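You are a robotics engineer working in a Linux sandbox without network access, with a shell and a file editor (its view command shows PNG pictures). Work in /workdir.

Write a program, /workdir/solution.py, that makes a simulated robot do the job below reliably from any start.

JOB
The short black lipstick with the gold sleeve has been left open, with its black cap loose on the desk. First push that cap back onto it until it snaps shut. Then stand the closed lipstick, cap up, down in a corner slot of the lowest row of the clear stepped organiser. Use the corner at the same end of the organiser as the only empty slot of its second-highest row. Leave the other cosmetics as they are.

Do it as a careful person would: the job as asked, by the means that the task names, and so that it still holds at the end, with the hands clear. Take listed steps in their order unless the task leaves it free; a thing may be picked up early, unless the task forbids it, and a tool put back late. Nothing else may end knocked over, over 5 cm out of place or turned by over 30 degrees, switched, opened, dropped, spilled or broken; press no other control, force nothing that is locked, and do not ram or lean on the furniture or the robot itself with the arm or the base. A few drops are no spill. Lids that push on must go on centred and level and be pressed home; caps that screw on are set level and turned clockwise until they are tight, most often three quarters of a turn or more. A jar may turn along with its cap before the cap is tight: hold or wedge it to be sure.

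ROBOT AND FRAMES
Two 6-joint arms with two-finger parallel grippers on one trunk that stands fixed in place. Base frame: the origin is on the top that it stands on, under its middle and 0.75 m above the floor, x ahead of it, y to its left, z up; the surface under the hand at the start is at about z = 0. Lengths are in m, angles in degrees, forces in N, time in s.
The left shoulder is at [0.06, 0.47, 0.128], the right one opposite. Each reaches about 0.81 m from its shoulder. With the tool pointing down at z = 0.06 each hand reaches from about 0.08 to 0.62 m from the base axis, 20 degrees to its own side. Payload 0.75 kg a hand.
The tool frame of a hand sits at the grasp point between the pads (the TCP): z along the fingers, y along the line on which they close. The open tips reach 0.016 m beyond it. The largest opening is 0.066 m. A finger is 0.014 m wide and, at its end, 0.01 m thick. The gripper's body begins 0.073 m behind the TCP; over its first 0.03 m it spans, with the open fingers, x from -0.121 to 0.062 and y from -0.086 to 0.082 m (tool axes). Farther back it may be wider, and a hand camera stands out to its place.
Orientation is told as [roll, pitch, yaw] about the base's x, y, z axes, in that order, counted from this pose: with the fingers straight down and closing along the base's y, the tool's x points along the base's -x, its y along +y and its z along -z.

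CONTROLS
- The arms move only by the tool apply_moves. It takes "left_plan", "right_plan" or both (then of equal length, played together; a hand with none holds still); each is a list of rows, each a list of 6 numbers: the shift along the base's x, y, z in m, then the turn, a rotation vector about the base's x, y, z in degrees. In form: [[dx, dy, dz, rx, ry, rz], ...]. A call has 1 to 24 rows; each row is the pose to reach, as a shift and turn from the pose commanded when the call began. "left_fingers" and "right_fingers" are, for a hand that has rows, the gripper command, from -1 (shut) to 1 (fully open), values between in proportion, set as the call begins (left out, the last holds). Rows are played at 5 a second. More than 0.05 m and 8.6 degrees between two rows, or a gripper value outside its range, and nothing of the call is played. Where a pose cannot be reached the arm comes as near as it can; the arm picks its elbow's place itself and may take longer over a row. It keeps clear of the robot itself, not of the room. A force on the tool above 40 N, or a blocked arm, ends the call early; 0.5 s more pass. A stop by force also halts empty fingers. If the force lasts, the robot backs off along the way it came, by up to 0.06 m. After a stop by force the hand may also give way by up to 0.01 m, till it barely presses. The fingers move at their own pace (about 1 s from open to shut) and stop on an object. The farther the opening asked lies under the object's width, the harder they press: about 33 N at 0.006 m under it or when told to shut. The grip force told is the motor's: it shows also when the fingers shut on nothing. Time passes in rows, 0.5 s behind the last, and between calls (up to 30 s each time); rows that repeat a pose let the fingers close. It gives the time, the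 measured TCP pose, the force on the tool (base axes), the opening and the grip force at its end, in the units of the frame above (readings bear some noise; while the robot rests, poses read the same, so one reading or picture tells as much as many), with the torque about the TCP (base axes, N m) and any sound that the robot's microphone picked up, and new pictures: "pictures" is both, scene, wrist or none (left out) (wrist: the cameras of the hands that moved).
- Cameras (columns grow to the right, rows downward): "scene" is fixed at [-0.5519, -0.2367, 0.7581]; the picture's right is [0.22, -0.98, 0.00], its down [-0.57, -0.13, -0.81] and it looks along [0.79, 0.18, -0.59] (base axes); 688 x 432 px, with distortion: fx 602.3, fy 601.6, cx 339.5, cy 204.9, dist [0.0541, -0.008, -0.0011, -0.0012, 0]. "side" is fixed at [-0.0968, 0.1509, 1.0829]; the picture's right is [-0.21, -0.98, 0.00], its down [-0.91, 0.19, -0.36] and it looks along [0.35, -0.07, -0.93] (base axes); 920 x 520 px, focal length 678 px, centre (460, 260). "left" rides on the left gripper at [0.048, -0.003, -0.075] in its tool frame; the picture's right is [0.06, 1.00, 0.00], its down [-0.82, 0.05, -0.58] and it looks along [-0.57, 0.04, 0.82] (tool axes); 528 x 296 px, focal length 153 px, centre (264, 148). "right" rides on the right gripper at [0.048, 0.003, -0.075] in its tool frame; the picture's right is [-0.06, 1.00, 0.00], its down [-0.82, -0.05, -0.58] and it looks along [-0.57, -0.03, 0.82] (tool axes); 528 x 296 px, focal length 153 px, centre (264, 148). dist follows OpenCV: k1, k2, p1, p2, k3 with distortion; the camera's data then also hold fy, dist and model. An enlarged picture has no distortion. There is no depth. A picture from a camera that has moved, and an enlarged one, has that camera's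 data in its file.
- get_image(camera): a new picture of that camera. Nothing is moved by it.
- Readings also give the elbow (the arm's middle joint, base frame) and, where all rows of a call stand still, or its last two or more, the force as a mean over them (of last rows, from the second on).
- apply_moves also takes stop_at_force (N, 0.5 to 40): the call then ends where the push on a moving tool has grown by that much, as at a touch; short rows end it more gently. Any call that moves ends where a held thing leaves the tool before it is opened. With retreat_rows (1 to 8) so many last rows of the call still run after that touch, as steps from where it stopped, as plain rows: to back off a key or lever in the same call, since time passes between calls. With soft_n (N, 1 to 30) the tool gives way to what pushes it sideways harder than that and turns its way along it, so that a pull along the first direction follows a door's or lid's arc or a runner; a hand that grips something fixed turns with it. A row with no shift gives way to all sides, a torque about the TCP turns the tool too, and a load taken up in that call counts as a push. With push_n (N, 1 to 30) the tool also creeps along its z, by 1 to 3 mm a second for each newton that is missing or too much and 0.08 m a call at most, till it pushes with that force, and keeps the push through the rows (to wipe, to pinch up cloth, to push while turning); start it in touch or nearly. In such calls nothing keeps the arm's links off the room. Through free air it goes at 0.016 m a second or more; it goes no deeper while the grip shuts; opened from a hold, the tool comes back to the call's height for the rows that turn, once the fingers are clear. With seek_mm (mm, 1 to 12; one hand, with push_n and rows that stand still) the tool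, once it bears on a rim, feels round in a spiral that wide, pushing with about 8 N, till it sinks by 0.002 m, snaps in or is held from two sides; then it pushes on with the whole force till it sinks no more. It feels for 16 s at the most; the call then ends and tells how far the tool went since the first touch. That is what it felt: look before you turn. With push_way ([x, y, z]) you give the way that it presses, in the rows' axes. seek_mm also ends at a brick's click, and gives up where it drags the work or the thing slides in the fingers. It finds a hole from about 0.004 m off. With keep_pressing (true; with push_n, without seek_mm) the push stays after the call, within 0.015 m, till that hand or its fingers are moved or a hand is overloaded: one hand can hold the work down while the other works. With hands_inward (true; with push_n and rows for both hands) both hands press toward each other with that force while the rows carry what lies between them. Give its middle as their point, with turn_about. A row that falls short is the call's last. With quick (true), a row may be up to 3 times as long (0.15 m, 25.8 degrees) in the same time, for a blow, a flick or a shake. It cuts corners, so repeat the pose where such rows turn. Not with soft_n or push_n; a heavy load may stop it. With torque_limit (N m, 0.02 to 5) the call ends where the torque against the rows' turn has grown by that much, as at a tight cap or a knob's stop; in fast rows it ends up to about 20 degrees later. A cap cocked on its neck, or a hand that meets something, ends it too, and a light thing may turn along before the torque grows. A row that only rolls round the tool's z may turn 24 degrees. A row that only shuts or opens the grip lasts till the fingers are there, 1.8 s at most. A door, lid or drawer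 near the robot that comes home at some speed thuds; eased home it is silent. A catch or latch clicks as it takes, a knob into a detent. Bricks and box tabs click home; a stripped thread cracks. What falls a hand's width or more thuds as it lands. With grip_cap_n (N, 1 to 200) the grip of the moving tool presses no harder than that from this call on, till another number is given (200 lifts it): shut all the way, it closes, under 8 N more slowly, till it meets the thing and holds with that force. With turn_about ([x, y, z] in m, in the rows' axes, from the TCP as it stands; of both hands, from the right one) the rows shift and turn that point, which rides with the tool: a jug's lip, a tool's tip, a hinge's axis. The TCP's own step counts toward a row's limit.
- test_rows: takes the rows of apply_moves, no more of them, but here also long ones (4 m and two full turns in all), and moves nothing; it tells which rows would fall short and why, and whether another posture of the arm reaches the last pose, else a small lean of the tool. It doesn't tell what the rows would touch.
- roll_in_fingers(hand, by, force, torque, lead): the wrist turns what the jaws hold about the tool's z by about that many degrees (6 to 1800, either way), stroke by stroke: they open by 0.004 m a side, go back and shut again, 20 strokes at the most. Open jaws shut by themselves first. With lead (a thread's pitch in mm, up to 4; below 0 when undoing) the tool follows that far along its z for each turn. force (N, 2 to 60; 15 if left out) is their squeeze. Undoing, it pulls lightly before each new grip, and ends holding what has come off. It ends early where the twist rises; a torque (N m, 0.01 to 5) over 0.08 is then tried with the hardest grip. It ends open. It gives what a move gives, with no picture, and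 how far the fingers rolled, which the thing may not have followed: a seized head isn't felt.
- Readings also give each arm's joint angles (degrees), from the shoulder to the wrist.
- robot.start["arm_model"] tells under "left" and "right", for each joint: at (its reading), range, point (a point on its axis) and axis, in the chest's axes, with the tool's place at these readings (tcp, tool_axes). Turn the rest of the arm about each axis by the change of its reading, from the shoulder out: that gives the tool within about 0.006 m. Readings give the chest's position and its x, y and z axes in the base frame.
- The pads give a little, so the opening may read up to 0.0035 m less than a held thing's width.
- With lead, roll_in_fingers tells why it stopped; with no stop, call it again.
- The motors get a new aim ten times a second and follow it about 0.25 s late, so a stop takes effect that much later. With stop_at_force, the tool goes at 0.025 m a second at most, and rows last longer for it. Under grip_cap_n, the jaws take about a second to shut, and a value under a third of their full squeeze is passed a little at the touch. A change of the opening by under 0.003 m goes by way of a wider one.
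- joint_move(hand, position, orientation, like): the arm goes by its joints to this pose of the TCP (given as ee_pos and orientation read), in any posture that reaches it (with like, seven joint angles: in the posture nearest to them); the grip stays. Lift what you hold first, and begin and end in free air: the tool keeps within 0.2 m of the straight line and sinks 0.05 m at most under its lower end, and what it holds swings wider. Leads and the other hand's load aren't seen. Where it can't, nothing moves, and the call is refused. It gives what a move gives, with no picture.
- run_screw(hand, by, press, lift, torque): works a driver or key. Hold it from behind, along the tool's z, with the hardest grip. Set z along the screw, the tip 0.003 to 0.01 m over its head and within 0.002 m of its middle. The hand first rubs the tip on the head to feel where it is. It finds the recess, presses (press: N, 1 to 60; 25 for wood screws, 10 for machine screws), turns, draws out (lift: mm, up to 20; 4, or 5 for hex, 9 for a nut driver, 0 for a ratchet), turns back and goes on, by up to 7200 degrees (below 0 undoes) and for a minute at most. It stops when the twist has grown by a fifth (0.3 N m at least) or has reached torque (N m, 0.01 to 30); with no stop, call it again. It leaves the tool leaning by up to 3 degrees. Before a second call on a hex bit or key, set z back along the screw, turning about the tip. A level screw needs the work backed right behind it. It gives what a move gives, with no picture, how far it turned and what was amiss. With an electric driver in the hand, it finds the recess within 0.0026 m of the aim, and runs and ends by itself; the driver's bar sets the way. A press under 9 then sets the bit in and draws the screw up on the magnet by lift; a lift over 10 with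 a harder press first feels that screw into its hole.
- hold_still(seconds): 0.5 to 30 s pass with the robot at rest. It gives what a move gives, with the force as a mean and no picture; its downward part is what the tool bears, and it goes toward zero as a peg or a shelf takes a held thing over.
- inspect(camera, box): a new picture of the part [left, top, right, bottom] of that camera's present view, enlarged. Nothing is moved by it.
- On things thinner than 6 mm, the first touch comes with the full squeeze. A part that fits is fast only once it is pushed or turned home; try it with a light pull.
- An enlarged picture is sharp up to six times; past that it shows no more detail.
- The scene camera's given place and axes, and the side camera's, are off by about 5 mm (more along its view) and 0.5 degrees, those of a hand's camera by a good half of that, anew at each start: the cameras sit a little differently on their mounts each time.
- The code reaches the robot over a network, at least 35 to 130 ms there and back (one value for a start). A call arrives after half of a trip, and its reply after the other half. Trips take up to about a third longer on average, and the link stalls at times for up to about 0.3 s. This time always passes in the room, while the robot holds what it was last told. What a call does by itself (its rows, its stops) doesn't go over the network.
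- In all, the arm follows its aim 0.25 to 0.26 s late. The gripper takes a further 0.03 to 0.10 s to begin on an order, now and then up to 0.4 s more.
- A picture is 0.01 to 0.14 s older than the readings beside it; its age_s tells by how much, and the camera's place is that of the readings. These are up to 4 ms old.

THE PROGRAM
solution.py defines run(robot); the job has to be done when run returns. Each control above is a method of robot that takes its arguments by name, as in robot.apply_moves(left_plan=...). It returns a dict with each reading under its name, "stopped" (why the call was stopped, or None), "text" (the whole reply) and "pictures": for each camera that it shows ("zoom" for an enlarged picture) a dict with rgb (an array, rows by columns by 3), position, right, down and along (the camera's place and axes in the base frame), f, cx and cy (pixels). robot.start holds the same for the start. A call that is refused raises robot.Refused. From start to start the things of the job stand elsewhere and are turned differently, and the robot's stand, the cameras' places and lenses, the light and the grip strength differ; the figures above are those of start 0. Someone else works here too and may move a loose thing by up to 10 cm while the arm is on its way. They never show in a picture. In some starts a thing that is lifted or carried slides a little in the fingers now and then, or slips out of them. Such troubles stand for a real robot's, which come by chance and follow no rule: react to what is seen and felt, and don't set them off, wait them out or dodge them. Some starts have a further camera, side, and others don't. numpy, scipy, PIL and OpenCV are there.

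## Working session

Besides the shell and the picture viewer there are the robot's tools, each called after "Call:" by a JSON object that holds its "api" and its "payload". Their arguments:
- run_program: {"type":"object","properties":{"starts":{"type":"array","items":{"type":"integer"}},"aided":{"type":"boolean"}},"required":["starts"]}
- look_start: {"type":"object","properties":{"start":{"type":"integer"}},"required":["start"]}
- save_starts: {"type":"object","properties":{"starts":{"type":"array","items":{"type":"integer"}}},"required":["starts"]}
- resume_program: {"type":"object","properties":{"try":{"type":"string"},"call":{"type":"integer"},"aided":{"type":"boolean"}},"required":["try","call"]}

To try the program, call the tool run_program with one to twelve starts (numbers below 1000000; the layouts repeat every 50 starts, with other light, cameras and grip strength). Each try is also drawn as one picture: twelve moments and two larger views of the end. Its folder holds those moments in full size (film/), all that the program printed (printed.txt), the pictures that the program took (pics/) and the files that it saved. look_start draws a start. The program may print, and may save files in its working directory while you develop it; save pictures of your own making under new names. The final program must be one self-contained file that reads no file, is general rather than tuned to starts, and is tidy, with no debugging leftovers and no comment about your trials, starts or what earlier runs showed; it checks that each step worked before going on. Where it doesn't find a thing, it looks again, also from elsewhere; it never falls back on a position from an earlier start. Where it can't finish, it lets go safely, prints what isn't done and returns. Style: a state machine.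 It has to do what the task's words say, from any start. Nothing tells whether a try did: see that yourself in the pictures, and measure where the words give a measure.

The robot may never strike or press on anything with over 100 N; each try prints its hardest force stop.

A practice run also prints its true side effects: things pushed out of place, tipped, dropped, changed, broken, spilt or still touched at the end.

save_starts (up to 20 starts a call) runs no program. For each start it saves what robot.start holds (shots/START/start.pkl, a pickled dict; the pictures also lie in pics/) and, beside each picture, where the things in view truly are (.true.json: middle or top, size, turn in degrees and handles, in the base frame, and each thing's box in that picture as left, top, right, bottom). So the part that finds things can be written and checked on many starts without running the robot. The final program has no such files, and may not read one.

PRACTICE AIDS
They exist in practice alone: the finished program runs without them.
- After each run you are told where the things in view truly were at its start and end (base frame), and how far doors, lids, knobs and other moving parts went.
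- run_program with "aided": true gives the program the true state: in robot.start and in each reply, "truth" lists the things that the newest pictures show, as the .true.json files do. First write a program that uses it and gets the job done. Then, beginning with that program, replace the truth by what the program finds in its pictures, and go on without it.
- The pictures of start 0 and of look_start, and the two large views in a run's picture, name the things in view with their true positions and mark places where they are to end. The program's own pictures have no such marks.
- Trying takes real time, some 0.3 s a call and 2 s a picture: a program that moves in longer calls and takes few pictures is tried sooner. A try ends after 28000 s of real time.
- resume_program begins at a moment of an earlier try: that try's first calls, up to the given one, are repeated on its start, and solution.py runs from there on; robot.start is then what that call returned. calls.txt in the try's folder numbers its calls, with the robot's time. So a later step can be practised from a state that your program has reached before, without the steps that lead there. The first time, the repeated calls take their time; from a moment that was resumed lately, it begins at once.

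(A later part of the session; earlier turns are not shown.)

Call:
{"api": "run_program", "payload": {"starts": [17,26,27,28,29,30,31,32,33,34,36,37], "aided": true}}

```text
start 17: the program ran to its end; ended at 121 s after 79 calls; force stops 0; side effects: none; picture: runs/024_start17/film.png
truly, at the start (base frame, m): black lipstick middle [0.084, -0.104, 0.014], turned 103.0 degrees; front row sixth slot top [0.35, -0.18, 0.003], turned -89.0 degrees; square dusty pink lip gloss wand middle [0.401, -0.051, 0.079], turned -90.0 degrees; beige square lip gloss wand middle [0.427, -0.05, 0.103], turned -90.0 degrees; square mauve-pink lip gloss wand middle [0.401, -0.076, 0.078], turned -90.0 degrees; plum lip gloss wand middle [0.427, -0.072, 0.103], turned -90.0 degrees; black-capped rosewood lip gloss wand middle [0.401, -0.105, 0.078], turned -90.0 degrees; dark teal lip gloss wand middle [0.427, -0.097, 0.103], turned -90.0 degrees; lilac lip gloss wand middle [0.268, -0.033, 0.009], turned -6.0 degrees; coral lip gloss wand middle [0.299, -0.044, 0.007], turned 4.0 degrees; square dusty pink lip gloss middle [0.401, -0.051, 0.054], turned -90.0 degrees; red and white lipstick middle [0.237, -0.031, 0.01], turned 174.0 degrees; beige square lip gloss middle [0.427, -0.05, 0.074], turned -90.0 degrees; lilac lip gloss middle [0.266, -0.055, 0.008], turned -6.0 degrees; black-capped terracotta lip gloss wand middle [0.402, -0.131, 0.078], turned -90.0 degrees; square mauve-pink lip gloss middle [0.401, -0.076, 0.054], turned -90.0 degrees
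truly, at the end (base frame, m): black lipstick middle [0.351, -0.181, 0.017], turned 66.0 degrees; front row sixth slot top [0.351, -0.18, 0.003], turned -89.0 degrees; cream jar lid middle [0.298, -0.573, 0.05], turned -115.0 degrees; purple exercise book middle [0.33, 0.442, 0.01], turned -85.0 degrees; plastic sticker wallet middle [0.353, 0.475, 0.014], turned -72.0 degrees; colourful sticker magazine middle [0.351, 0.415, 0.006], turned -87.0 degrees; sweet tub lid middle [0.451, -0.58, 0.109], turned -128.0 degrees; lower puzzle magazine middle [0.343, 0.419, 0.002], turned -87.0 degrees; powder compact catch middle [0.378, -0.496, 0.01], slid to -0.0 (shut 0.0, open 0.002); powder compact lid middle [0.4, -0.516, 0.025], turned to 0.1 degrees (shut 0.0, open 100.0); green mouse mat middle [0.412, -0.413, 0.001], turned -93.0 degrees; white cream jar middle [0.298, -0.573, 0.027], turned -115.0 degrees; yellow lip gloss middle [0.328, -0.278, 0.011], turned -102.0 degrees; pink piglet powder compact middle [0.4, -0.516, 0.008], turned -132.0 degrees; yellow lip gloss wand middle [0.349, -0.282, 0.011], turned -102.0 degrees; black sunglasses middle [0.548, -0.431, 0.094], turned -98.0 degrees
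truly, parts that move: powder compact lid turns from 0 (shut) to 100 (open) degrees: 0.1 at the start, 0.1 to 0.1 on the way, 0.1 at the end; powder compact catch slides from 0 (shut) to 2 (open) mm: -0 at the start, -0 to -0 on the way, -0 at the end; black lipstick sleeve turns from 0 (shut) to 300 (open) degrees: -0 at the start, -0 to 0.1 on the way, 0.1 at the end; black lipstick bullet slides from 0 (shut) to 14 (open) mm: -0 at the start, -0 to -0 on the way, 0 at the end
Done: the lipstick is capped and stands in the corner slot.

start 26: the program ran to its end; ended at 129 s after 87 calls; force stops 0; side effects: none; picture: runs/024_start26/film.png
truly, at the start (base frame, m): black lipstick middle [0.147, -0.259, 0.014], turned 163.0 degrees; front row sixth slot top [0.35, -0.18, 0.003], turned -89.0 degrees; square dusty pink lip gloss wand middle [0.401, -0.051, 0.079], turned -90.0 degrees; square mauve-pink lip gloss wand middle [0.401, -0.077, 0.078], turned -90.0 degrees; beige square lip gloss wand middle [0.427, -0.05, 0.103], turned -90.0 degrees; plum lip gloss wand middle [0.427, -0.072, 0.103], turned -90.0 degrees; black-capped rosewood lip gloss wand middle [0.401, -0.105, 0.078], turned -90.0 degrees; dark teal lip gloss wand middle [0.427, -0.097, 0.103], turned -90.0 degrees; lilac lip gloss wand middle [0.268, -0.033, 0.009], turned -6.0 degrees; coral lip gloss wand middle [0.299, -0.044, 0.007], turned 4.0 degrees; square dusty pink lip gloss middle [0.401, -0.051, 0.054], turned -90.0 degrees; black-capped terracotta lip gloss wand middle [0.402, -0.131, 0.078], turned -90.0 degrees; beige square lip gloss middle [0.427, -0.05, 0.074], turned -90.0 degrees; lilac lip gloss middle [0.266, -0.055, 0.008], turned -6.0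 degrees; red and white lipstick middle [0.237, -0.031, 0.01], turned 174.0 degrees; pink rosette lip gloss wand middle [0.427, -0.124, 0.102], turned -90.0 degrees
truly, at the end (base frame, m): black lipstick middle [0.35, -0.179, 0.017], turned 164.0 degrees; front row sixth slot top [0.35, -0.18, 0.003], turned -89.0 degrees; cream jar lid middle [0.298, -0.573, 0.05], turned -115.0 degrees; purple exercise book middle [0.33, 0.442, 0.01], turned -85.0 degrees; plastic sticker wallet middle [0.353, 0.474, 0.014], turned -72.0 degrees; colourful sticker magazine middle [0.351, 0.415, 0.006], turned -87.0 degrees; powder compact catch middle [0.378, -0.497, 0.01], slid to -0.0 (shut 0.0, open 0.002); lower puzzle magazine middle [0.343, 0.419, 0.002], turned -87.0 degrees; powder compact lid middle [0.4, -0.516, 0.025], turned to 0.1 degrees (shut 0.0, open 100.0); green mouse mat middle [0.412, -0.414, 0.001], turned -93.0 degrees; white cream jar middle [0.298, -0.573, 0.027], turned -115.0 degrees; yellow lip gloss middle [0.328, -0.278, 0.011], turned -102.0 degrees; pink piglet powder compact middle [0.4, -0.516, 0.008], turned -132.0 degrees; yellow lip gloss wand middle [0.349, -0.282, 0.011], turned -102.0 degrees; black sunglasses middle [0.548, -0.431, 0.094], turned -98.0 degrees; small wire sunglasses middle [0.528, -0.381, 0.065], turned -90.0 degrees
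truly, parts that move: black lipstick sleeve turns from 0 (shut) to 300 (open) degrees: -0 at the start, -0 to -0 on the way, -0 at the end; black lipstick bullet slides from 0 (shut) to 14 (open) mm: -0 at the start, -0 to -0 on the way, -0 at the end; powder compact catch slides from 0 (shut) to 2 (open) mm: -0 at the start, -0 to -0 on the way, -0 at the end; powder compact lid turns from 0 (shut) to 100 (open) degrees: 0.1 at the start, 0.1 to 0.1 on the way, 0.1 at the end
Done: the lipstick is capped and stands in the corner slot.

start 27: the program ran to its end; ended at 109 s after 74 calls; force stops 0; side effects: none; picture: runs/024_start27/film.png
truly, at the start (base frame, m): black lipstick middle [0.096, -0.28, 0.014], turned 100.0 degrees; front row sixth slot top [0.35, -0.23, 0.003], turned -89.0 degrees; canister lid middle [0.494, 0.568, 0.108], turned -30.0 degrees; lamp head middle [0.55, 0.57, 0.153], turned to -0.1 degrees (shut -15.0, open 50.0); white charger cord middle [0.498, 0.516, 0.039]; plastic sticker wallet middle [0.353, 0.424, 0.014], turned -72.0 degrees; red and white canister middle [0.494, 0.568, 0.056], turned -30.0 degrees; purple exercise book middle [0.33, 0.392, 0.01], turned -85.0 degrees; white charger plug middle [0.573, 0.444, 0.087], turned -131.0 degrees; colourful sticker magazine middle [0.351, 0.365, 0.006], turned -87.0 degrees; lower puzzle magazine middle [0.343, 0.369, 0.002], turned -87.0 degrees; lamp neck middle [0.575, 0.589, 0.101], turned to -0.0 degrees (shut -25.0, open 40.0); clear jar lid middle [0.584, 0.447, 0.055], turned -90.0 degrees; yellow lamb figure middle [0.526, 0.374, 0.026], turned -55.0 degrees; clear green box lid middle [0.592, 0.384, 0.073], turned to -0.0 degrees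 (shut 0.0, open 115.0); burger desk lamp middle [0.567, 0.54, 0.021], turned -90.0 degrees
truly, at the end (base frame, m): black lipstick middle [0.35, -0.231, 0.017], turned 88.0 degrees; front row sixth slot top [0.35, -0.23, 0.003], turned -89.0 degrees; canister lid middle [0.494, 0.568, 0.108], turned -30.0 degrees; lamp head middle [0.55, 0.57, 0.153], turned to -0.1 degrees (shut -15.0, open 50.0); white charger cord middle [0.498, 0.516, 0.039]; plastic sticker wallet middle [0.353, 0.424, 0.014], turned -72.0 degrees; red and white canister middle [0.494, 0.568, 0.056], turned -30.0 degrees; purple exercise book middle [0.33, 0.392, 0.01], turned -85.0 degrees; white charger plug middle [0.573, 0.444, 0.087], turned -131.0 degrees; colourful sticker magazine middle [0.351, 0.365, 0.006], turned -87.0 degrees; lower puzzle magazine middle [0.343, 0.369, 0.002], turned -87.0 degrees; lamp neck middle [0.575, 0.589, 0.101], turned to -0.0 degrees (shut -25.0, open 40.0); clear jar lid middle [0.584, 0.447, 0.055], turned -90.0 degrees; yellow lamb figure middle [0.526, 0.374, 0.026], turned -55.0 degrees; clear green box lid middle [0.592, 0.384, 0.073], turned to -0.0 degrees (shut 0.0, open 115.0); yellow lip gloss middle [0.328, -0.328, 0.011], turned -102.0 degrees
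truly, parts that move: lamp head turns from -15 (shut) to 50 (open) degrees: -0.1 at the start, -0.1 to -0.1 on the way, -0.1 at the end; lamp neck turns from -25 (shut) to 40 (open) degrees: -0 at the start, -0 to -0 on the way, -0 at the end; clear green box lid turns from 0 (shut) to 115 (open) degrees: -0 at the start, -0 to -0 on the way, -0 at the end; black lipstick sleeve turns from 0 (shut) to 300 (open) degrees: -0 at the start, -0 to 0.8 on the way, 0.7 at the end; black lipstick bullet slides from 0 (shut) to 14 (open) mm: -0 at the start, -0 to -0 on the way, 0 at the end
Done: the lipstick is capped and stands in the corner slot.

start 28: the program ran to its end; ended at 109 s after 73 calls; force stops 0; side effects: none; picture: runs/024_start28/film.png
truly, at the start (base frame, m): black lipstick middle [0.041, -0.171, 0.014], turned 180.0 degrees; front row sixth slot top [0.35, -0.18, 0.003], turned -89.0 degrees; plastic sticker wallet middle [0.353, 0.475, 0.014], turned -72.0 degrees; canister lid middle [0.494, 0.618, 0.108], turned -30.0 degrees; purple exercise book middle [0.33, 0.442, 0.01], turned -85.0 degrees; colourful sticker magazine middle [0.351, 0.415, 0.006], turned -87.0 degrees; lower puzzle magazine middle [0.343, 0.419, 0.002], turned -87.0 degrees; white charger cord middle [0.498, 0.567, 0.039]; lamp head middle [0.55, 0.62, 0.153], turned to -0.1 degrees (shut -15.0, open 50.0); white charger plug middle [0.572, 0.494, 0.087], turned -131.0 degrees; yellow lamb figure middle [0.526, 0.424, 0.026], turned -55.0 degrees; red and white canister middle [0.494, 0.618, 0.056], turned -30.0 degrees; mint pen cap middle [0.566, 0.321, 0.13], turned -59.0 degrees; clear green box lid middle [0.592, 0.434, 0.073], turned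 to -0.0 degrees (shut 0.0, open 115.0); clear jar lid middle [0.584, 0.497, 0.055], turned -90.0 degrees; round hamster figure middle [0.546, 0.354, 0.048], turned -62.0 degrees
truly, at the end (base frame, m): black lipstick middle [0.351, -0.179, 0.017], turned 153.0 degrees; front row sixth slot top [0.35, -0.18, 0.003], turned -89.0 degrees; plastic sticker wallet middle [0.353, 0.475, 0.014], turned -72.0 degrees; canister lid middle [0.494, 0.618, 0.108], turned -30.0 degrees; purple exercise book middle [0.33, 0.442, 0.01], turned -85.0 degrees; colourful sticker magazine middle [0.351, 0.415, 0.006], turned -87.0 degrees; lower puzzle magazine middle [0.343, 0.419, 0.002], turned -87.0 degrees; white charger cord middle [0.498, 0.567, 0.039]; lamp head middle [0.55, 0.62, 0.153], turned to -0.1 degrees (shut -15.0, open 50.0); white charger plug middle [0.572, 0.494, 0.087], turned -131.0 degrees; yellow lamb figure middle [0.526, 0.424, 0.026], turned -55.0 degrees; red and white canister middle [0.494, 0.618, 0.056], turned -30.0 degrees; mint pen cap middle [0.566, 0.321, 0.13], turned -59.0 degrees; clear green box lid middle [0.592, 0.434, 0.073], turned to -0.0 degrees (shut 0.0, open 115.0); clear jar lid middle [0.584, 0.497, 0.055], turned -90.0 degrees; round hamster figure middle [0.546, 0.354, 0.048], turned -62.0 degrees
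truly, parts that move: lamp head turns from -15 (shut) to 50 (open) degrees: -0.1 at the start, -0.1 to -0.1 on the way, -0.1 at the end; clear green box lid turns from 0 (shut) to 115 (open) degrees: -0 at the start, -0 to -0 on the way, -0 at the end; black lipstick sleeve turns from 0 (shut) to 300 (open) degrees: -0 at the start, -0 to 2.1 on the way, 2.1 at the end; black lipstick bullet slides from 0 (shut) to 14 (open) mm: -0 at the start, -0 to 0.1 on the way, 0.1 at the end
Done: the lipstick is capped and stands in the corner slot.

start 29: the program ran to its end; ended at 645 s after 336 calls; force stops 0; side effects: none; picture: runs/024_start29/film.png
truly, at the start (base frame, m): black lipstick middle [0.114, -0.13, 0.014], turned 154.0 degrees; front row sixth slot top [0.35, -0.18, 0.003], turned -89.0 degrees; plastic sticker wallet middle [0.353, 0.475, 0.014], turned -72.0 degrees; canister lid middle [0.494, 0.618, 0.108], turned -30.0 degrees; purple exercise book middle [0.33, 0.442, 0.01], turned -85.0 degrees; colourful sticker magazine middle [0.351, 0.415, 0.006], turned -87.0 degrees; lower puzzle magazine middle [0.343, 0.419, 0.002], turned -87.0 degrees; white charger cord middle [0.498, 0.567, 0.039]; white charger plug middle [0.572, 0.494, 0.087], turned -131.0 degrees; lamp head middle [0.55, 0.62, 0.153], turned to -0.1 degrees (shut -15.0, open 50.0); sweet tub lid middle [0.451, -0.58, 0.109], turned -128.0 degrees; yellow lamb figure middle [0.526, 0.424, 0.026], turned -55.0 degrees; red and white canister middle [0.494, 0.618, 0.056], turned -30.0 degrees; cream jar lid middle [0.298, -0.573, 0.05], turned -115.0 degrees; mint pen cap middle [0.566, 0.321, 0.13], turned -59.0 degrees; clear green box lid middle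 [0.592, 0.434, 0.073], turned to -0.0 degrees (shut 0.0, open 115.0)
truly, at the end (base frame, m): black lipstick middle [0.102, -0.078, 0.01], turned -158.0 degrees; front row sixth slot top [0.35, -0.18, 0.003], turned -89.0 degrees; plastic sticker wallet middle [0.353, 0.475, 0.014], turned -72.0 degrees; canister lid middle [0.494, 0.618, 0.108], turned -30.0 degrees; purple exercise book middle [0.33, 0.442, 0.01], turned -85.0 degrees; colourful sticker magazine middle [0.351, 0.415, 0.006], turned -87.0 degrees; lower puzzle magazine middle [0.343, 0.419, 0.002], turned -87.0 degrees; white charger cord middle [0.498, 0.567, 0.039]; white charger plug middle [0.572, 0.494, 0.087], turned -131.0 degrees; lamp head middle [0.55, 0.62, 0.153], turned to -0.1 degrees (shut -15.0, open 50.0); yellow lamb figure middle [0.526, 0.424, 0.026], turned -55.0 degrees; mint pen cap middle [0.566, 0.321, 0.13], turned -59.0 degrees; red and white canister middle [0.494, 0.618, 0.056], turned -30.0 degrees; clear green box lid middle [0.592, 0.434, 0.073], turned to -0.0 degrees (shut 0.0, open 115.0); clear jar lid middle [0.584, 0.497, 0.055], turned -90.0 degrees; round hamster figure middle [0.546, 0.354, 0.048], turned -62.0 degrees
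truly, parts that move: lamp head turns from -15 (shut) to 50 (open) degrees: -0.1 at the start, -0.1 to -0.1 on the way, -0.1 at the end; clear green box lid turns from 0 (shut) to 115 (open) degrees: -0 at the start, -0 to -0 on the way, -0 at the end; black lipstick sleeve turns from 0 (shut) to 300 (open) degrees: -0 at the start, -0 to 0.2 on the way, 0 at the end; black lipstick bullet slides from 0 (shut) to 14 (open) mm: -0 at the start, -0 to -0 on the way, 0 at the end
slide_on: the cap did not go over the sleeve
take_stock: the open lipstick is nowhere to be seen
take_stock: the open lipstick is nowhere to be seen
take_stock: the open lipstick is nowhere to be seen
take_stock: the open lipstick is nowhere to be seen
take_stock: the open lipstick is nowhere to be seen
take_stock: the open lipstick is nowhere to be seen
take_stock: the open lipstick is nowhere to be seen
take_stock: the open lipstick is nowhere to be seen
take_stock: the open lipstick is nowhere to be seen
take_stock: the open lipstick is nowhere to be seen
take_stock: the open lipstick is nowhere to be seen
take_stock: the open lipstick is nowhere to be seen
Not done: the lipstick is neither capped nor in its slot.

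start 30: the program ran to its end; ended at 116 s after 81 calls; force stops 0; side effects: none; picture: runs/024_start30/film.png
truly, at the start (base frame, m): black lipstick middle [0.0, -0.21, 0.014], turned 57.0 degrees; front row sixth slot top [0.3, -0.23, 0.003], turned -89.0 degrees; canister lid middle [0.444, 0.568, 0.108], turned -30.0 degrees; lamp head middle [0.5, 0.57, 0.153], turned to -0.1 degrees (shut -15.0, open 50.0); white charger cord middle [0.448, 0.516, 0.039]; white charger plug middle [0.523, 0.444, 0.087], turned -131.0 degrees; red and white canister middle [0.444, 0.568, 0.056], turned -30.0 degrees; lamp button middle [0.499, 0.528, 0.041], slid to -0.0 (shut 0.0, open 0.002); clear jar lid middle [0.534, 0.447, 0.055], turned -90.0 degrees; lamp neck middle [0.525, 0.589, 0.101], turned to -0.0 degrees (shut -25.0, open 40.0); clear green box lid middle [0.542, 0.384, 0.073], turned to -0.0 degrees (shut 0.0, open 115.0); plastic sticker wallet middle [0.303, 0.424, 0.014], turned -72.0 degrees; yellow lamb figure middle [0.476, 0.374, 0.026], turned -55.0 degrees; clear plastic jar middle [0.534, 0.447, 0.029], turned -90.0 degrees; burger desk lamp middle [0.517, 0.54, 0.021], turned -90.0 degrees; brick-red lip gloss wand middle [0.378, -0.23, 0.095], turned -90.0 degrees
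truly, at the end (base frame, m): black lipstick middle [0.3, -0.23, 0.017], turned 20.0 degrees; front row sixth slot top [0.3, -0.23, 0.003], turned -89.0 degrees; canister lid middle [0.444, 0.568, 0.108], turned -30.0 degrees; lamp head middle [0.5, 0.57, 0.153], turned to -0.1 degrees (shut -15.0, open 50.0); white charger cord middle [0.448, 0.516, 0.039]; white charger plug middle [0.523, 0.444, 0.087], turned -131.0 degrees; red and white canister middle [0.444, 0.568, 0.056], turned -30.0 degrees; lamp button middle [0.499, 0.528, 0.041], slid to -0.0 (shut 0.0, open 0.002); clear jar lid middle [0.534, 0.447, 0.055], turned -90.0 degrees; lamp neck middle [0.525, 0.589, 0.101], turned to -0.0 degrees (shut -25.0, open 40.0); clear green box lid middle [0.542, 0.384, 0.073], turned to -0.0 degrees (shut 0.0, open 115.0); plastic sticker wallet middle [0.303, 0.424, 0.014], turned -72.0 degrees; yellow lamb figure middle [0.476, 0.374, 0.026], turned -55.0 degrees; clear plastic jar middle [0.534, 0.447, 0.029], turned -90.0 degrees; burger desk lamp middle [0.517, 0.54, 0.021], turned -90.0 degrees; purple exercise book middle [0.28, 0.392, 0.01], turned -85.0 degrees
truly, parts that move: lamp head turns from -15 (shut) to 50 (open) degrees: -0.1 at the start, -0.1 to -0.1 on the way, -0.1 at the end; lamp button slides from 0 (shut) to 2 (open) mm: -0 at the start, -0 to -0 on the way, -0 at the end; lamp neck turns from -25 (shut) to 40 (open) degrees: -0 at the start, -0 to -0 on the way, -0 at the end; clear green box lid turns from 0 (shut) to 115 (open) degrees: -0 at the start, -0 to -0 on the way, -0 at the end; black lipstick sleeve turns from 0 (shut) to 300 (open) degrees: -0 at the start, -0 to 0.1 on the way, -0 at the end; black lipstick bullet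 slides from 0 (shut) to 14 (open) mm: -0 at the start, -0 to -0 on the way, -0 at the end
Done: the lipstick is capped and stands in the corner slot.

start 31: the program ran to its end; ended at 114 s after 86 calls; force stops 0; side effects: none; picture: runs/024_start31/film.png
truly, at the start (base frame, m): black lipstick middle [0.006, -0.217, 0.014], turned -100.0 degrees; front row sixth slot top [0.3, -0.23, 0.003], turned -89.0 degrees; beige square lip gloss wand middle [0.377, -0.1, 0.103], turned -90.0 degrees; square dusty pink lip gloss wand middle [0.351, -0.101, 0.079], turned -90.0 degrees; plum lip gloss wand middle [0.377, -0.122, 0.103], turned -90.0 degrees; square mauve-pink lip gloss wand middle [0.351, -0.127, 0.078], turned -90.0 degrees; beige square lip gloss middle [0.377, -0.1, 0.074], turned -90.0 degrees; dark teal lip gloss wand middle [0.377, -0.147, 0.103], turned -90.0 degrees; square dusty pink lip gloss middle [0.351, -0.101, 0.054], turned -90.0 degrees; blush pink lip gloss middle [0.313, 0.0, 0.009], turned -86.0 degrees; black-capped rosewood lip gloss wand middle [0.351, -0.155, 0.078], turned -90.0 degrees; plum lip gloss middle [0.377, -0.122, 0.075], turned -90.0 degrees; blush pink lip gloss wand middle [0.332, 0.002, 0.009], turned -86.0 degrees; small wire sunglasses middle [0.478, -0.431, 0.065], turned -90.0 degrees; square mauve-pink lip gloss middle [0.351, -0.127, 0.054], turned -90.0 degrees; slim nude lip gloss middle [0.314, -0.074, 0.007], turned -83.0 degrees
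truly, at the end (base frame, m): black lipstick middle [0.301, -0.229, 0.017], turned -133.0 degrees; front row sixth slot top [0.301, -0.229, 0.003], turned -89.0 degrees; beige square lip gloss wand middle [0.377, -0.1, 0.103], turned -90.0 degrees; square dusty pink lip gloss wand middle [0.351, -0.1, 0.079], turned -90.0 degrees; plum lip gloss wand middle [0.377, -0.122, 0.103], turned -90.0 degrees; square mauve-pink lip gloss wand middle [0.351, -0.126, 0.078], turned -90.0 degrees; dark teal lip gloss wand middle [0.377, -0.147, 0.103], turned -90.0 degrees; beige square lip gloss middle [0.377, -0.1, 0.074], turned -90.0 degrees; black-capped rosewood lip gloss wand middle [0.352, -0.155, 0.078], turned -90.0 degrees; square dusty pink lip gloss middle [0.351, -0.1, 0.054], turned -90.0 degrees; plum lip gloss middle [0.377, -0.122, 0.075], turned -90.0 degrees; pink rosette lip gloss wand middle [0.378, -0.174, 0.102], turned -90.0 degrees; blush pink lip gloss middle [0.313, 0.0, 0.009], turned -86.0 degrees; blush pink lip gloss wand middle [0.332, 0.002, 0.009], turned -86.0 degrees; square mauve-pink lip gloss middle [0.351, -0.126, 0.054], turned -90.0 degrees; black-capped terracotta lip gloss wand middle [0.352, -0.181, 0.078], turned -90.0 degrees
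truly, parts that move: pale pink basket left handle turns from 0 (shut) to 104 (open) degrees: -0 at the start, -0 to -0 on the way, -0 at the end; black lipstick sleeve turns from 0 (shut) to 300 (open) degrees: -0 at the start, -0 to -0 on the way, -0 at the end; black lipstick bullet slides from 0 (shut) to 14 (open) mm: -0 at the start, -0 to -0 on the way, -0 at the end
make_way: the arm stopped short: out of reach
Done: the lipstick is capped and stands in the corner slot.

start 32: the program ran to its end; ended at 124 s after 80 calls; force stops 0; side effects: none; picture: runs/024_start32/film.png
truly, at the start (base frame, m): black lipstick middle [0.034, -0.18, 0.014], turned 44.0 degrees; front row sixth slot top [0.35, -0.18, 0.003], turned -89.0 degrees; square dusty pink lip gloss wand middle [0.401, -0.051, 0.079], turned -90.0 degrees; square mauve-pink lip gloss wand middle [0.401, -0.077, 0.078], turned -90.0 degrees; beige square lip gloss wand middle [0.427, -0.05, 0.103], turned -90.0 degrees; plum lip gloss wand middle [0.427, -0.072, 0.103], turned -90.0 degrees; black-capped rosewood lip gloss wand middle [0.401, -0.105, 0.078], turned -90.0 degrees; dark teal lip gloss wand middle [0.427, -0.097, 0.103], turned -90.0 degrees; lilac lip gloss wand middle [0.268, -0.033, 0.009], turned -6.0 degrees; square dusty pink lip gloss middle [0.401, -0.051, 0.054], turned -90.0 degrees; coral lip gloss wand middle [0.299, -0.044, 0.007], turned 4.0 degrees; black-capped terracotta lip gloss wand middle [0.402, -0.131, 0.078], turned -90.0 degrees; pink rosette lip gloss wand middle [0.427, -0.124, 0.102], turned -90.0 degrees; lilac lip gloss middle [0.266, -0.055, 0.008], turned -6.0 degrees; beige square lip gloss middle [0.427, -0.05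, 0.074], turned -90.0 degrees; red and white lipstick middle [0.237, -0.031, 0.01], turned 174.0 degrees
truly, at the end (base frame, m): black lipstick middle [0.35, -0.178, 0.017], turned 24.0 degrees; front row sixth slot top [0.35, -0.18, 0.003], turned -89.0 degrees; cream jar lid middle [0.298, -0.573, 0.05], turned -115.0 degrees; purple exercise book middle [0.33, 0.442, 0.01], turned -85.0 degrees; plastic sticker wallet middle [0.353, 0.474, 0.014], turned -72.0 degrees; sweet tub lid middle [0.451, -0.58, 0.109], turned -128.0 degrees; colourful sticker magazine middle [0.351, 0.415, 0.006], turned -87.0 degrees; lower puzzle magazine middle [0.343, 0.419, 0.002], turned -87.0 degrees; powder compact catch middle [0.378, -0.497, 0.01], slid to -0.0 (shut 0.0, open 0.002); powder compact lid middle [0.4, -0.516, 0.025], turned to 0.1 degrees (shut 0.0, open 100.0); green mouse mat middle [0.412, -0.414, 0.001], turned -93.0 degrees; white cream jar middle [0.298, -0.573, 0.027], turned -115.0 degrees; pink piglet powder compact middle [0.4, -0.516, 0.008], turned -132.0 degrees; yellow lip gloss middle [0.328, -0.278, 0.011], turned -102.0 degrees; yellow lip gloss wand middle [0.349, -0.282, 0.011], turned -102.0 degrees; black sunglasses middle [0.548, -0.431, 0.094], turned -98.0 degrees
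truly, parts that move: powder compact lid turns from 0 (shut) to 100 (open) degrees: 0.1 at the start, 0.1 to 0.1 on the way, 0.1 at the end; powder compact catch slides from 0 (shut) to 2 (open) mm: -0 at the start, -0 to -0 on the way, -0 at the end; black lipstick sleeve turns from 0 (shut) to 300 (open) degrees: -0 at the start, -0 to 3 on the way, 2.9 at the end; black lipstick bullet slides from 0 (shut) to 14 (open) mm: -0 at the start, -0 to 0.1 on the way, 0.1 at the end
Done: the lipstick is capped and stands in the corner slot.

start 33: the program ran to its end; ended at 108 s after 80 calls; force stops 0; side effects: none; picture: runs/024_start33/film.png
truly, at the start (base frame, m): black lipstick middle [0.058, -0.227, 0.014], turned -119.0 degrees; front row sixth slot top [0.35, -0.18, 0.003], turned -89.0 degrees; plastic sticker wallet middle [0.353, 0.474, 0.014], turned -72.0 degrees; canister lid middle [0.494, 0.618, 0.108], turned -30.0 degrees; purple exercise book middle [0.33, 0.442, 0.01], turned -85.0 degrees; colourful sticker magazine middle [0.351, 0.415, 0.006], turned -87.0 degrees; lower puzzle magazine middle [0.343, 0.419, 0.002], turned -87.0 degrees; white charger cord middle [0.498, 0.566, 0.039]; lamp head middle [0.55, 0.62, 0.153], turned to -0.1 degrees (shut -15.0, open 50.0); white charger plug middle [0.573, 0.494, 0.087], turned -131.0 degrees; yellow lamb figure middle [0.526, 0.424, 0.026], turned -55.0 degrees; red and white canister middle [0.494, 0.618, 0.056], turned -30.0 degrees; mint pen cap middle [0.566, 0.321, 0.13], turned -59.0 degrees; clear green box lid middle [0.592, 0.434, 0.073], turned to -0.0 degrees (shut 0.0, open 115.0); clear jar lid middle [0.584, 0.497, 0.055], turned -90.0 degrees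; round hamster figure middle [0.546, 0.354, 0.048], turned -62.0 degrees
truly, at the end (base frame, m): black lipstick middle [0.35, -0.179, 0.017], turned -137.0 degrees; front row sixth slot top [0.35, -0.18, 0.003], turned -89.0 degrees; plastic sticker wallet middle [0.353, 0.474, 0.014], turned -72.0 degrees; canister lid middle [0.494, 0.618, 0.108], turned -30.0 degrees; purple exercise book middle [0.33, 0.442, 0.01], turned -85.0 degrees; colourful sticker magazine middle [0.351, 0.415, 0.006], turned -87.0 degrees; white charger cord middle [0.498, 0.566, 0.039]; lower puzzle magazine middle [0.343, 0.419, 0.002], turned -87.0 degrees; lamp head middle [0.55, 0.62, 0.153], turned to -0.1 degrees (shut -15.0, open 50.0); white charger plug middle [0.573, 0.494, 0.087], turned -131.0 degrees; yellow lamb figure middle [0.526, 0.424, 0.026], turned -55.0 degrees; red and white canister middle [0.494, 0.618, 0.056], turned -30.0 degrees; mint pen cap middle [0.566, 0.321, 0.13], turned -59.0 degrees; clear green box lid middle [0.592, 0.434, 0.073], turned to -0.0 degrees (shut 0.0, open 115.0); clear jar lid middle [0.584, 0.497, 0.055], turned -90.0 degrees; round hamster figure middle [0.546, 0.354, 0.048], turned -62.0 degrees
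truly, parts that move: lamp head turns from -15 (shut) to 50 (open) degrees: -0.1 at the start, -0.1 to -0.1 on the way, -0.1 at the end; clear green box lid turns from 0 (shut) to 115 (open) degrees: -0 at the start, -0 to -0 on the way, -0 at the end; black lipstick sleeve turns from 0 (shut) to 300 (open) degrees: -0 at the start, -0 to 3.8 on the way, 3.8 at the end; black lipstick bullet slides from 0 (shut) to 14 (open) mm: -0 at the start, -0 to 0.2 on the way, 0.2 at the end
Done: the lipstick is capped and stands in the corner slot.

start 34: the program ran to its end; ended at 114 s after 80 calls; force stops 0; side effects: none; picture: runs/024_start34/film.png
truly, at the start (base frame, m): black lipstick middle [0.133, -0.146, 0.014], turned 104.0 degrees; front row sixth slot top [0.35, -0.18, 0.003], turned -89.0 degrees; canister lid middle [0.494, 0.618, 0.108], turned -30.0 degrees; plastic sticker wallet middle [0.353, 0.474, 0.014], turned -72.0 degrees; lamp head middle [0.55, 0.62, 0.153], turned to -0.1 degrees (shut -15.0, open 50.0); purple exercise book middle [0.33, 0.442, 0.01], turned -85.0 degrees; white charger plug middle [0.573, 0.494, 0.087], turned -131.0 degrees; colourful sticker magazine middle [0.351, 0.415, 0.006], turned -87.0 degrees; white charger cord middle [0.498, 0.566, 0.039]; mint pen cap middle [0.566, 0.321, 0.13], turned -59.0 degrees; lower puzzle magazine middle [0.343, 0.419, 0.002], turned -87.0 degrees; yellow lamb figure middle [0.526, 0.424, 0.026], turned -55.0 degrees; green mouse mat middle [0.412, -0.414, 0.001], turned -93.0 degrees; yellow lip gloss wand middle [0.349, -0.282, 0.011], turned -102.0 degrees; short black pen cap middle [0.581, 0.325, 0.123], turned -58.0 degrees; yellow lip gloss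 middle [0.328, -0.278, 0.011], turned -102.0 degrees
truly, at the end (base frame, m): black lipstick middle [0.351, -0.18, 0.017], turned 90.0 degrees; front row sixth slot top [0.35, -0.18, 0.003], turned -89.0 degrees; canister lid middle [0.494, 0.618, 0.108], turned -30.0 degrees; plastic sticker wallet middle [0.353, 0.474, 0.014], turned -72.0 degrees; lamp head middle [0.55, 0.62, 0.153], turned to -0.1 degrees (shut -15.0, open 50.0); purple exercise book middle [0.33, 0.442, 0.01], turned -85.0 degrees; white charger plug middle [0.573, 0.494, 0.087], turned -131.0 degrees; colourful sticker magazine middle [0.351, 0.415, 0.006], turned -87.0 degrees; white charger cord middle [0.498, 0.566, 0.039]; mint pen cap middle [0.566, 0.321, 0.13], turned -59.0 degrees; lower puzzle magazine middle [0.343, 0.419, 0.002], turned -87.0 degrees; cream jar lid middle [0.298, -0.573, 0.05], turned -115.0 degrees; yellow lamb figure middle [0.526, 0.424, 0.026], turned -55.0 degrees; short black pen cap middle [0.581, 0.325, 0.123], turned -58.0 degrees; clear green box lid middle [0.592, 0.434, 0.073], turned to -0.0 degrees (shut 0.0, open 115.0); green-capped pen cap middle [0.552, 0.292, 0.123], turned -59.0 degrees
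truly, parts that move: lamp head turns from -15 (shut) to 50 (open) degrees: -0.1 at the start, -0.1 to -0.1 on the way, -0.1 at the end; black lipstick sleeve turns from 0 (shut) to 300 (open) degrees: -0 at the start, -0 to 0.1 on the way, -0 at the end; black lipstick bullet slides from 0 (shut) to 14 (open) mm: -0 at the start, -0 to -0 on the way, -0 at the end; clear green box lid turns from 0 (shut) to 115 (open) degrees: -0 at the start, -0 to -0 on the way, -0 at the end
Done: the lipstick is capped and stands in the corner slot.

start 36: the program ran to its end; ended at 110 s after 78 calls; force stops 0; side effects: none; picture: runs/024_start36/film.png
truly, at the start (base frame, m): black lipstick middle [0.169, -0.177, 0.014], turned -36.0 degrees; front row sixth slot top [0.35, -0.18, 0.003], turned -89.0 degrees; plastic sticker wallet middle [0.353, 0.474, 0.014], turned -72.0 degrees; canister lid middle [0.494, 0.618, 0.108], turned -30.0 degrees; purple exercise book middle [0.33, 0.442, 0.01], turned -85.0 degrees; colourful sticker magazine middle [0.351, 0.415, 0.006], turned -87.0 degrees; lower puzzle magazine middle [0.343, 0.419, 0.002], turned -87.0 degrees; white charger cord middle [0.498, 0.566, 0.039]; white charger plug middle [0.573, 0.494, 0.087], turned -131.0 degrees; lamp head middle [0.55, 0.62, 0.153], turned to -0.1 degrees (shut -15.0, open 50.0); yellow lamb figure middle [0.526, 0.424, 0.026], turned -55.0 degrees; red and white canister middle [0.494, 0.618, 0.056], turned -30.0 degrees; mint pen cap middle [0.566, 0.321, 0.13], turned -59.0 degrees; clear green box lid middle [0.592, 0.434, 0.073], turned to -0.0 degrees (shut 0.0, open 115.0); clear jar lid middle [0.584, 0.497, 0.055], turned -90.0 degrees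; round hamster figure middle [0.546, 0.354, 0.048], turned -62.0 degrees
truly, at the end (base frame, m): black lipstick middle [0.352, -0.179, 0.017], turned -45.0 degrees; front row sixth slot top [0.351, -0.18, 0.003], turned -89.0 degrees; plastic sticker wallet middle [0.353, 0.474, 0.014], turned -72.0 degrees; canister lid middle [0.494, 0.618, 0.108], turned -30.0 degrees; purple exercise book middle [0.33, 0.442, 0.01], turned -85.0 degrees; colourful sticker magazine middle [0.351, 0.415, 0.006], turned -87.0 degrees; lower puzzle magazine middle [0.343, 0.419, 0.002], turned -87.0 degrees; white charger cord middle [0.498, 0.566, 0.039]; lamp head middle [0.55, 0.62, 0.153], turned to -0.1 degrees (shut -15.0, open 50.0); white charger plug middle [0.573, 0.494, 0.087], turned -131.0 degrees; yellow lamb figure middle [0.526, 0.424, 0.026], turned -55.0 degrees; red and white canister middle [0.494, 0.618, 0.056], turned -30.0 degrees; mint pen cap middle [0.566, 0.321, 0.13], turned -59.0 degrees; clear green box lid middle [0.592, 0.434, 0.073], turned to -0.0 degrees (shut 0.0, open 115.0); clear jar lid middle [0.584, 0.497, 0.055], turned -90.0 degrees; round hamster figure middle [0.546, 0.354, 0.048], turned -62.0 degrees
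truly, parts that move: lamp head turns from -15 (shut) to 50 (open) degrees: -0.1 at the start, -0.1 to -0.1 on the way, -0.1 at the end; clear green box lid turns from 0 (shut) to 115 (open) degrees: -0 at the start, -0 to -0 on the way, -0 at the end; black lipstick sleeve turns from 0 (shut) to 300 (open) degrees: -0 at the start, -0 to -0 on the way, -0 at the end; black lipstick bullet slides from 0 (shut) to 14 (open) mm: -0 at the start, -0 to -0 on the way, -0 at the end
Done: the lipstick is capped and stands in the corner slot.

start 37: the program ran to its end; ended at 110 s after 81 calls; force stops 0; side effects: none; picture: runs/024_start37/film.png
truly, at the start (base frame, m): black lipstick middle [0.029, -0.251, 0.014], turned -28.0 degrees; front row sixth slot top [0.35, -0.23, 0.003], turned -89.0 degrees; canister lid middle [0.494, 0.568, 0.108], turned -30.0 degrees; lamp head middle [0.55, 0.57, 0.153], turned to -0.1 degrees (shut -15.0, open 50.0); white charger cord middle [0.498, 0.516, 0.039]; red and white canister middle [0.494, 0.568, 0.056], turned -30.0 degrees; white charger plug middle [0.573, 0.444, 0.087], turned -131.0 degrees; plastic sticker wallet middle [0.353, 0.424, 0.014], turned -72.0 degrees; lamp neck middle [0.575, 0.589, 0.101], turned to -0.0 degrees (shut -25.0, open 40.0); yellow lip gloss middle [0.328, -0.328, 0.011], turned -102.0 degrees; purple exercise book middle [0.33, 0.392, 0.01], turned -85.0 degrees; brick-red lip gloss wand middle [0.428, -0.23, 0.095], turned -90.0 degrees; clear jar lid middle [0.584, 0.447, 0.055], turned -90.0 degrees; pale pink flowered lip gloss middle [0.335, -0.306, 0.009], turned -101.0 degrees; colourful sticker magazine middle [0.351, 0.365, 0.006], turned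 -87.0 degrees; yellow lip gloss wand middle [0.349, -0.332, 0.011], turned -102.0 degrees
truly, at the end (base frame, m): black lipstick middle [0.351, -0.23, 0.017], turned -57.0 degrees; front row sixth slot top [0.35, -0.23, 0.003], turned -89.0 degrees; canister lid middle [0.494, 0.568, 0.108], turned -30.0 degrees; lamp head middle [0.55, 0.57, 0.153], turned to -0.1 degrees (shut -15.0, open 50.0); white charger cord middle [0.498, 0.516, 0.039]; red and white canister middle [0.494, 0.568, 0.056], turned -30.0 degrees; white charger plug middle [0.573, 0.444, 0.087], turned -131.0 degrees; plastic sticker wallet middle [0.353, 0.424, 0.014], turned -72.0 degrees; yellow lip gloss middle [0.328, -0.328, 0.011], turned -102.0 degrees; yellow lip gloss wand middle [0.349, -0.332, 0.011], turned -102.0 degrees; brick-red lip gloss wand middle [0.428, -0.23, 0.095], turned -90.0 degrees; lamp neck middle [0.575, 0.589, 0.101], turned to -0.0 degrees (shut -25.0, open 40.0); pale pink flowered lip gloss middle [0.335, -0.306, 0.009], turned -101.0 degrees; purple exercise book middle [0.33, 0.392, 0.01], turned -85.0 degrees; pale pink flowered lip gloss wand middle [0.354, -0.31, 0.009], turned -101.0 degrees; black lipstick cap middle [0.351, -0.23, 0.052], turned -92.0 degrees
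truly, parts that move: lamp head turns from -15 (shut) to 50 (open) degrees: -0.1 at the start, -0.1 to -0.1 on the way, -0.1 at the end; lamp neck turns from -25 (shut) to 40 (open) degrees: -0 at the start, -0 to -0 on the way, -0 at the end; black lipstick sleeve turns from 0 (shut) to 300 (open) degrees: -0 at the start, -0 to -0 on the way, -0 at the end; black lipstick bullet slides from 0 (shut) to 14 (open) mm: -0 at the start, -0 to -0 on the way, -0 at the end
Done: the lipstick is capped and stands in the corner slot.
```

```bash
cd /workdir && head -32 runs/024_start29/notes.txt | cut -c1-190; echo; head -8 runs/024_start31/notes.txt | cut -c1-200; for d in runs/024_start*; do grep slot_offset $d/notes.txt | tail -1 | cut -c1-130; done
```

```text
#1 t=1 make_way -> choose_slot 
#5 t=13 choose_slot -> take_stock col 0 slot P[ 364.3 -188.8   13.6] ax[0.7 3.1] org=0.98
#7 t=13 find -> open lipstick P[ 105.7 -123.6    0. ] ax[0. 0.] open=0.94
#8 t=13 capping_yaw -> -7.5 
#8 t=13 take_stock -> take_cap 
#10 t=13 find -> cap P[121.8 -44.5   0. ] ax[0. 0.] cap=0.94
#11 t=13 choose_grip -> -8.2 15.0 
#13 t=22 spot -> P[140.3 -51.    4.1] ax[-4.5  1. ] cap=0.90
#16 t=25 spot -> P[133.4 -48.8   4.7] ax[-4.6  1.1] cap=0.92
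#19 t=29 spot -> P[130.5 -47.5   4.3] ax[-4.6  1.1] cap=0.95
#20 t=31 grip -> None held P[12.   0.  30.7] ax[-14.8   0. ] w=18.9 cap=0.95
#23 t=36 measure_load -> None held P[11.7 -2.9 30.5] ax[-13.7   0.2] w=18.9 cap=0.95
#23 t=36 take_cap -> take_stock 
#28 t=36 find -> open lipstick P[ 128.7 -133.     0. ] ax[0. 0.] open=0.97
#29 t=36 capping_yaw -> -11.5 
#29 t=36 take_stock -> bring_cap 
#31 t=46 measure_load -> None held P[11.7 -2.9 30.5] ax[-14.1   0.1] w=18.9 cap=0.96
#32 t=46 spot -> P[ 125.7 -133.3    2.9] ax[-4.4  1.1] open=0.91
#34 t=49 spot -> P[ 118.8 -122.6    6.8] ax[-4.   0.6] open=0.96
#34 t=49 bring_cap -> hook 
#36 t=52 cap_offset -> [4.2 1.  4.5] lip P[ 118.6 -122.     7.2] ax[-4.2  0.7] capTilt [19.3 -0.1] cap=0.95 open=0.97
#38 t=54 cap_offset -> [2.7 0.1 0.6] lip P[ 118.4 -122.     7. ] ax[-4.1  0.7] capTilt [19.7 -0.8] cap=0.97 open=0.96
#40 t=55 cap_offset -> [ 0.6 -0.2  0.3] lip P[ 118.6 -122.4    7.3] ax[-1.4  1.6] capTilt [21.9  0.5] cap=0.95 open=0.96
#40 t=55 hook -> slide_on 
#42 t=57 cap_offset -> [ 0.7 -0.  -1.1] lip P[ 118.5 -122.3    7.2] ax[-0.7  1.9] capTilt [22.4  1.8] cap=0.95 open=0.95
#44 t=59 cap_offset -> [ 0.3  0.1 -1. ] lip P[ 119.6 -124.1    6.3] ax[-2.8  4. ] capTilt [13.7  3.5] cap=0.97 open=0.93
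#46 t=62 cap_offset -> [ 0.3  0.  -1.9] lip P[ 120.5 -126.1    5.9] ax[-2.4  5.7] capTilt [6.9 6. ] cap=0.97 open=0.92
#48 t=65 cap_offset -> [ 0.2 -0.1 -3.7] lip P[ 121.  -127.3    4.7] ax[-3.3  4.5] capTilt [0.1 4.7] cap=0.97 open=0.91
#48 t=65 SETBACK in slide_on : the cap did not go over the sleeve | cap=0.97 open=0.91
#52 t=70 SETBACK in measure_load : the closed lipstick cannot be made out in the fingers | clos=0.80
#53 t=70 measure_load -> None held P[11.7 -2.9 30.4] ax[-13.9   0.1] w=18.9 cap=0.96
#53 t=70 recover -> take_stock 

#1 t=2 SETBACK in make_way : the arm stopped short: out of reach | 
#2 t=3 recover -> take_stock 
#2 t=3 take_stock -> choose_slot 
#5 t=11 choose_slot -> take_stock col 0 slot P[ 285.6 -242.3   -1.4] ax[-0.3  0.4] org=0.92
#7 t=11 find -> open lipstick P[  10.6 -223.3    0. ] ax[0. 0.] open=0.90
#8 t=11 capping_yaw -> 11.3 
#8 t=11 take_stock -> take_cap 
#10 t=11 find -> cap P[  86.  -107.4    0. ] ax[0. 0.] cap=0.93
#73 t=106 slot_offset -> [ 0.9 -0.6  1. ] slot P[ 356.7 -184.6    4.4] ax[4.1 2.1] tilt [-0.9 -0.6] clos=0.80 org=0.81
#81 t=114 slot_offset -> [-0.4  1.   1.1] slot P[ 351.9 -183.1    5.5] ax[3.4 1.5] tilt [-1.5 -0.4] clos=0.77 org=0.81
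#68 t=94 slot_offset -> [-0.1 -1.6  1.9] slot P[ 355.3 -230.7    5.3] ax[2.8 0. ] tilt [-0.6  0.4] clos=0.86 org=0.84
#67 t=94 slot_offset -> [0.3 0.7 2.4] slot P[ 346.4 -178.3    0.3] ax[ 5.8 -3.4] tilt [-0.2 -0.1] clos=0.74 org=0.78
#75 t=100 slot_offset -> [ 0.9 -0.9  0.3] slot P[ 300.1 -236.4    1.1] ax[ 5.6 -0.2] tilt [ 0.3 -0.5] clos=0.75 org=0.79
#80 t=100 slot_offset -> [-0.3 -0.5  4. ] slot P[ 295.6 -235.1    1. ] ax[ 6.9 -1.1] tilt [-0.   0.1] clos=0.82 org=0.75
#74 t=109 slot_offset -> [0.3 1.8 0.8] slot P[ 346.2 -175.5    7.3] ax[3.5 0.2] tilt [-0.6 -0.5] clos=0.72 org=0.76
#74 t=93 slot_offset -> [0.2 0.3 2.3] slot P[ 352.7 -173.6    3.4] ax[1.2 0. ] tilt [ 0.2 -0. ] clos=0.79 org=0.80
#74 t=98 slot_offset -> [0.7 0.5 0.4] slot P[ 346.8 -184.6    3.3] ax[5.7 0.4] tilt [-1.2 -1. ] clos=0.86 org=0.72
#72 t=96 slot_offset -> [0.7 0.3 2.5] slot P[ 354.5 -188.7   -2.9] ax[ 5.8 -0.4] tilt [-0.6  0.2] clos=0.83 org=0.81
#75 t=96 slot_offset -> [ 0.2 -0.4  2.4] slot P[ 351.  -231.7    1.9] ax[4.3 0.8] tilt [0.6 0.5] clos=0.81 org=0.79
```

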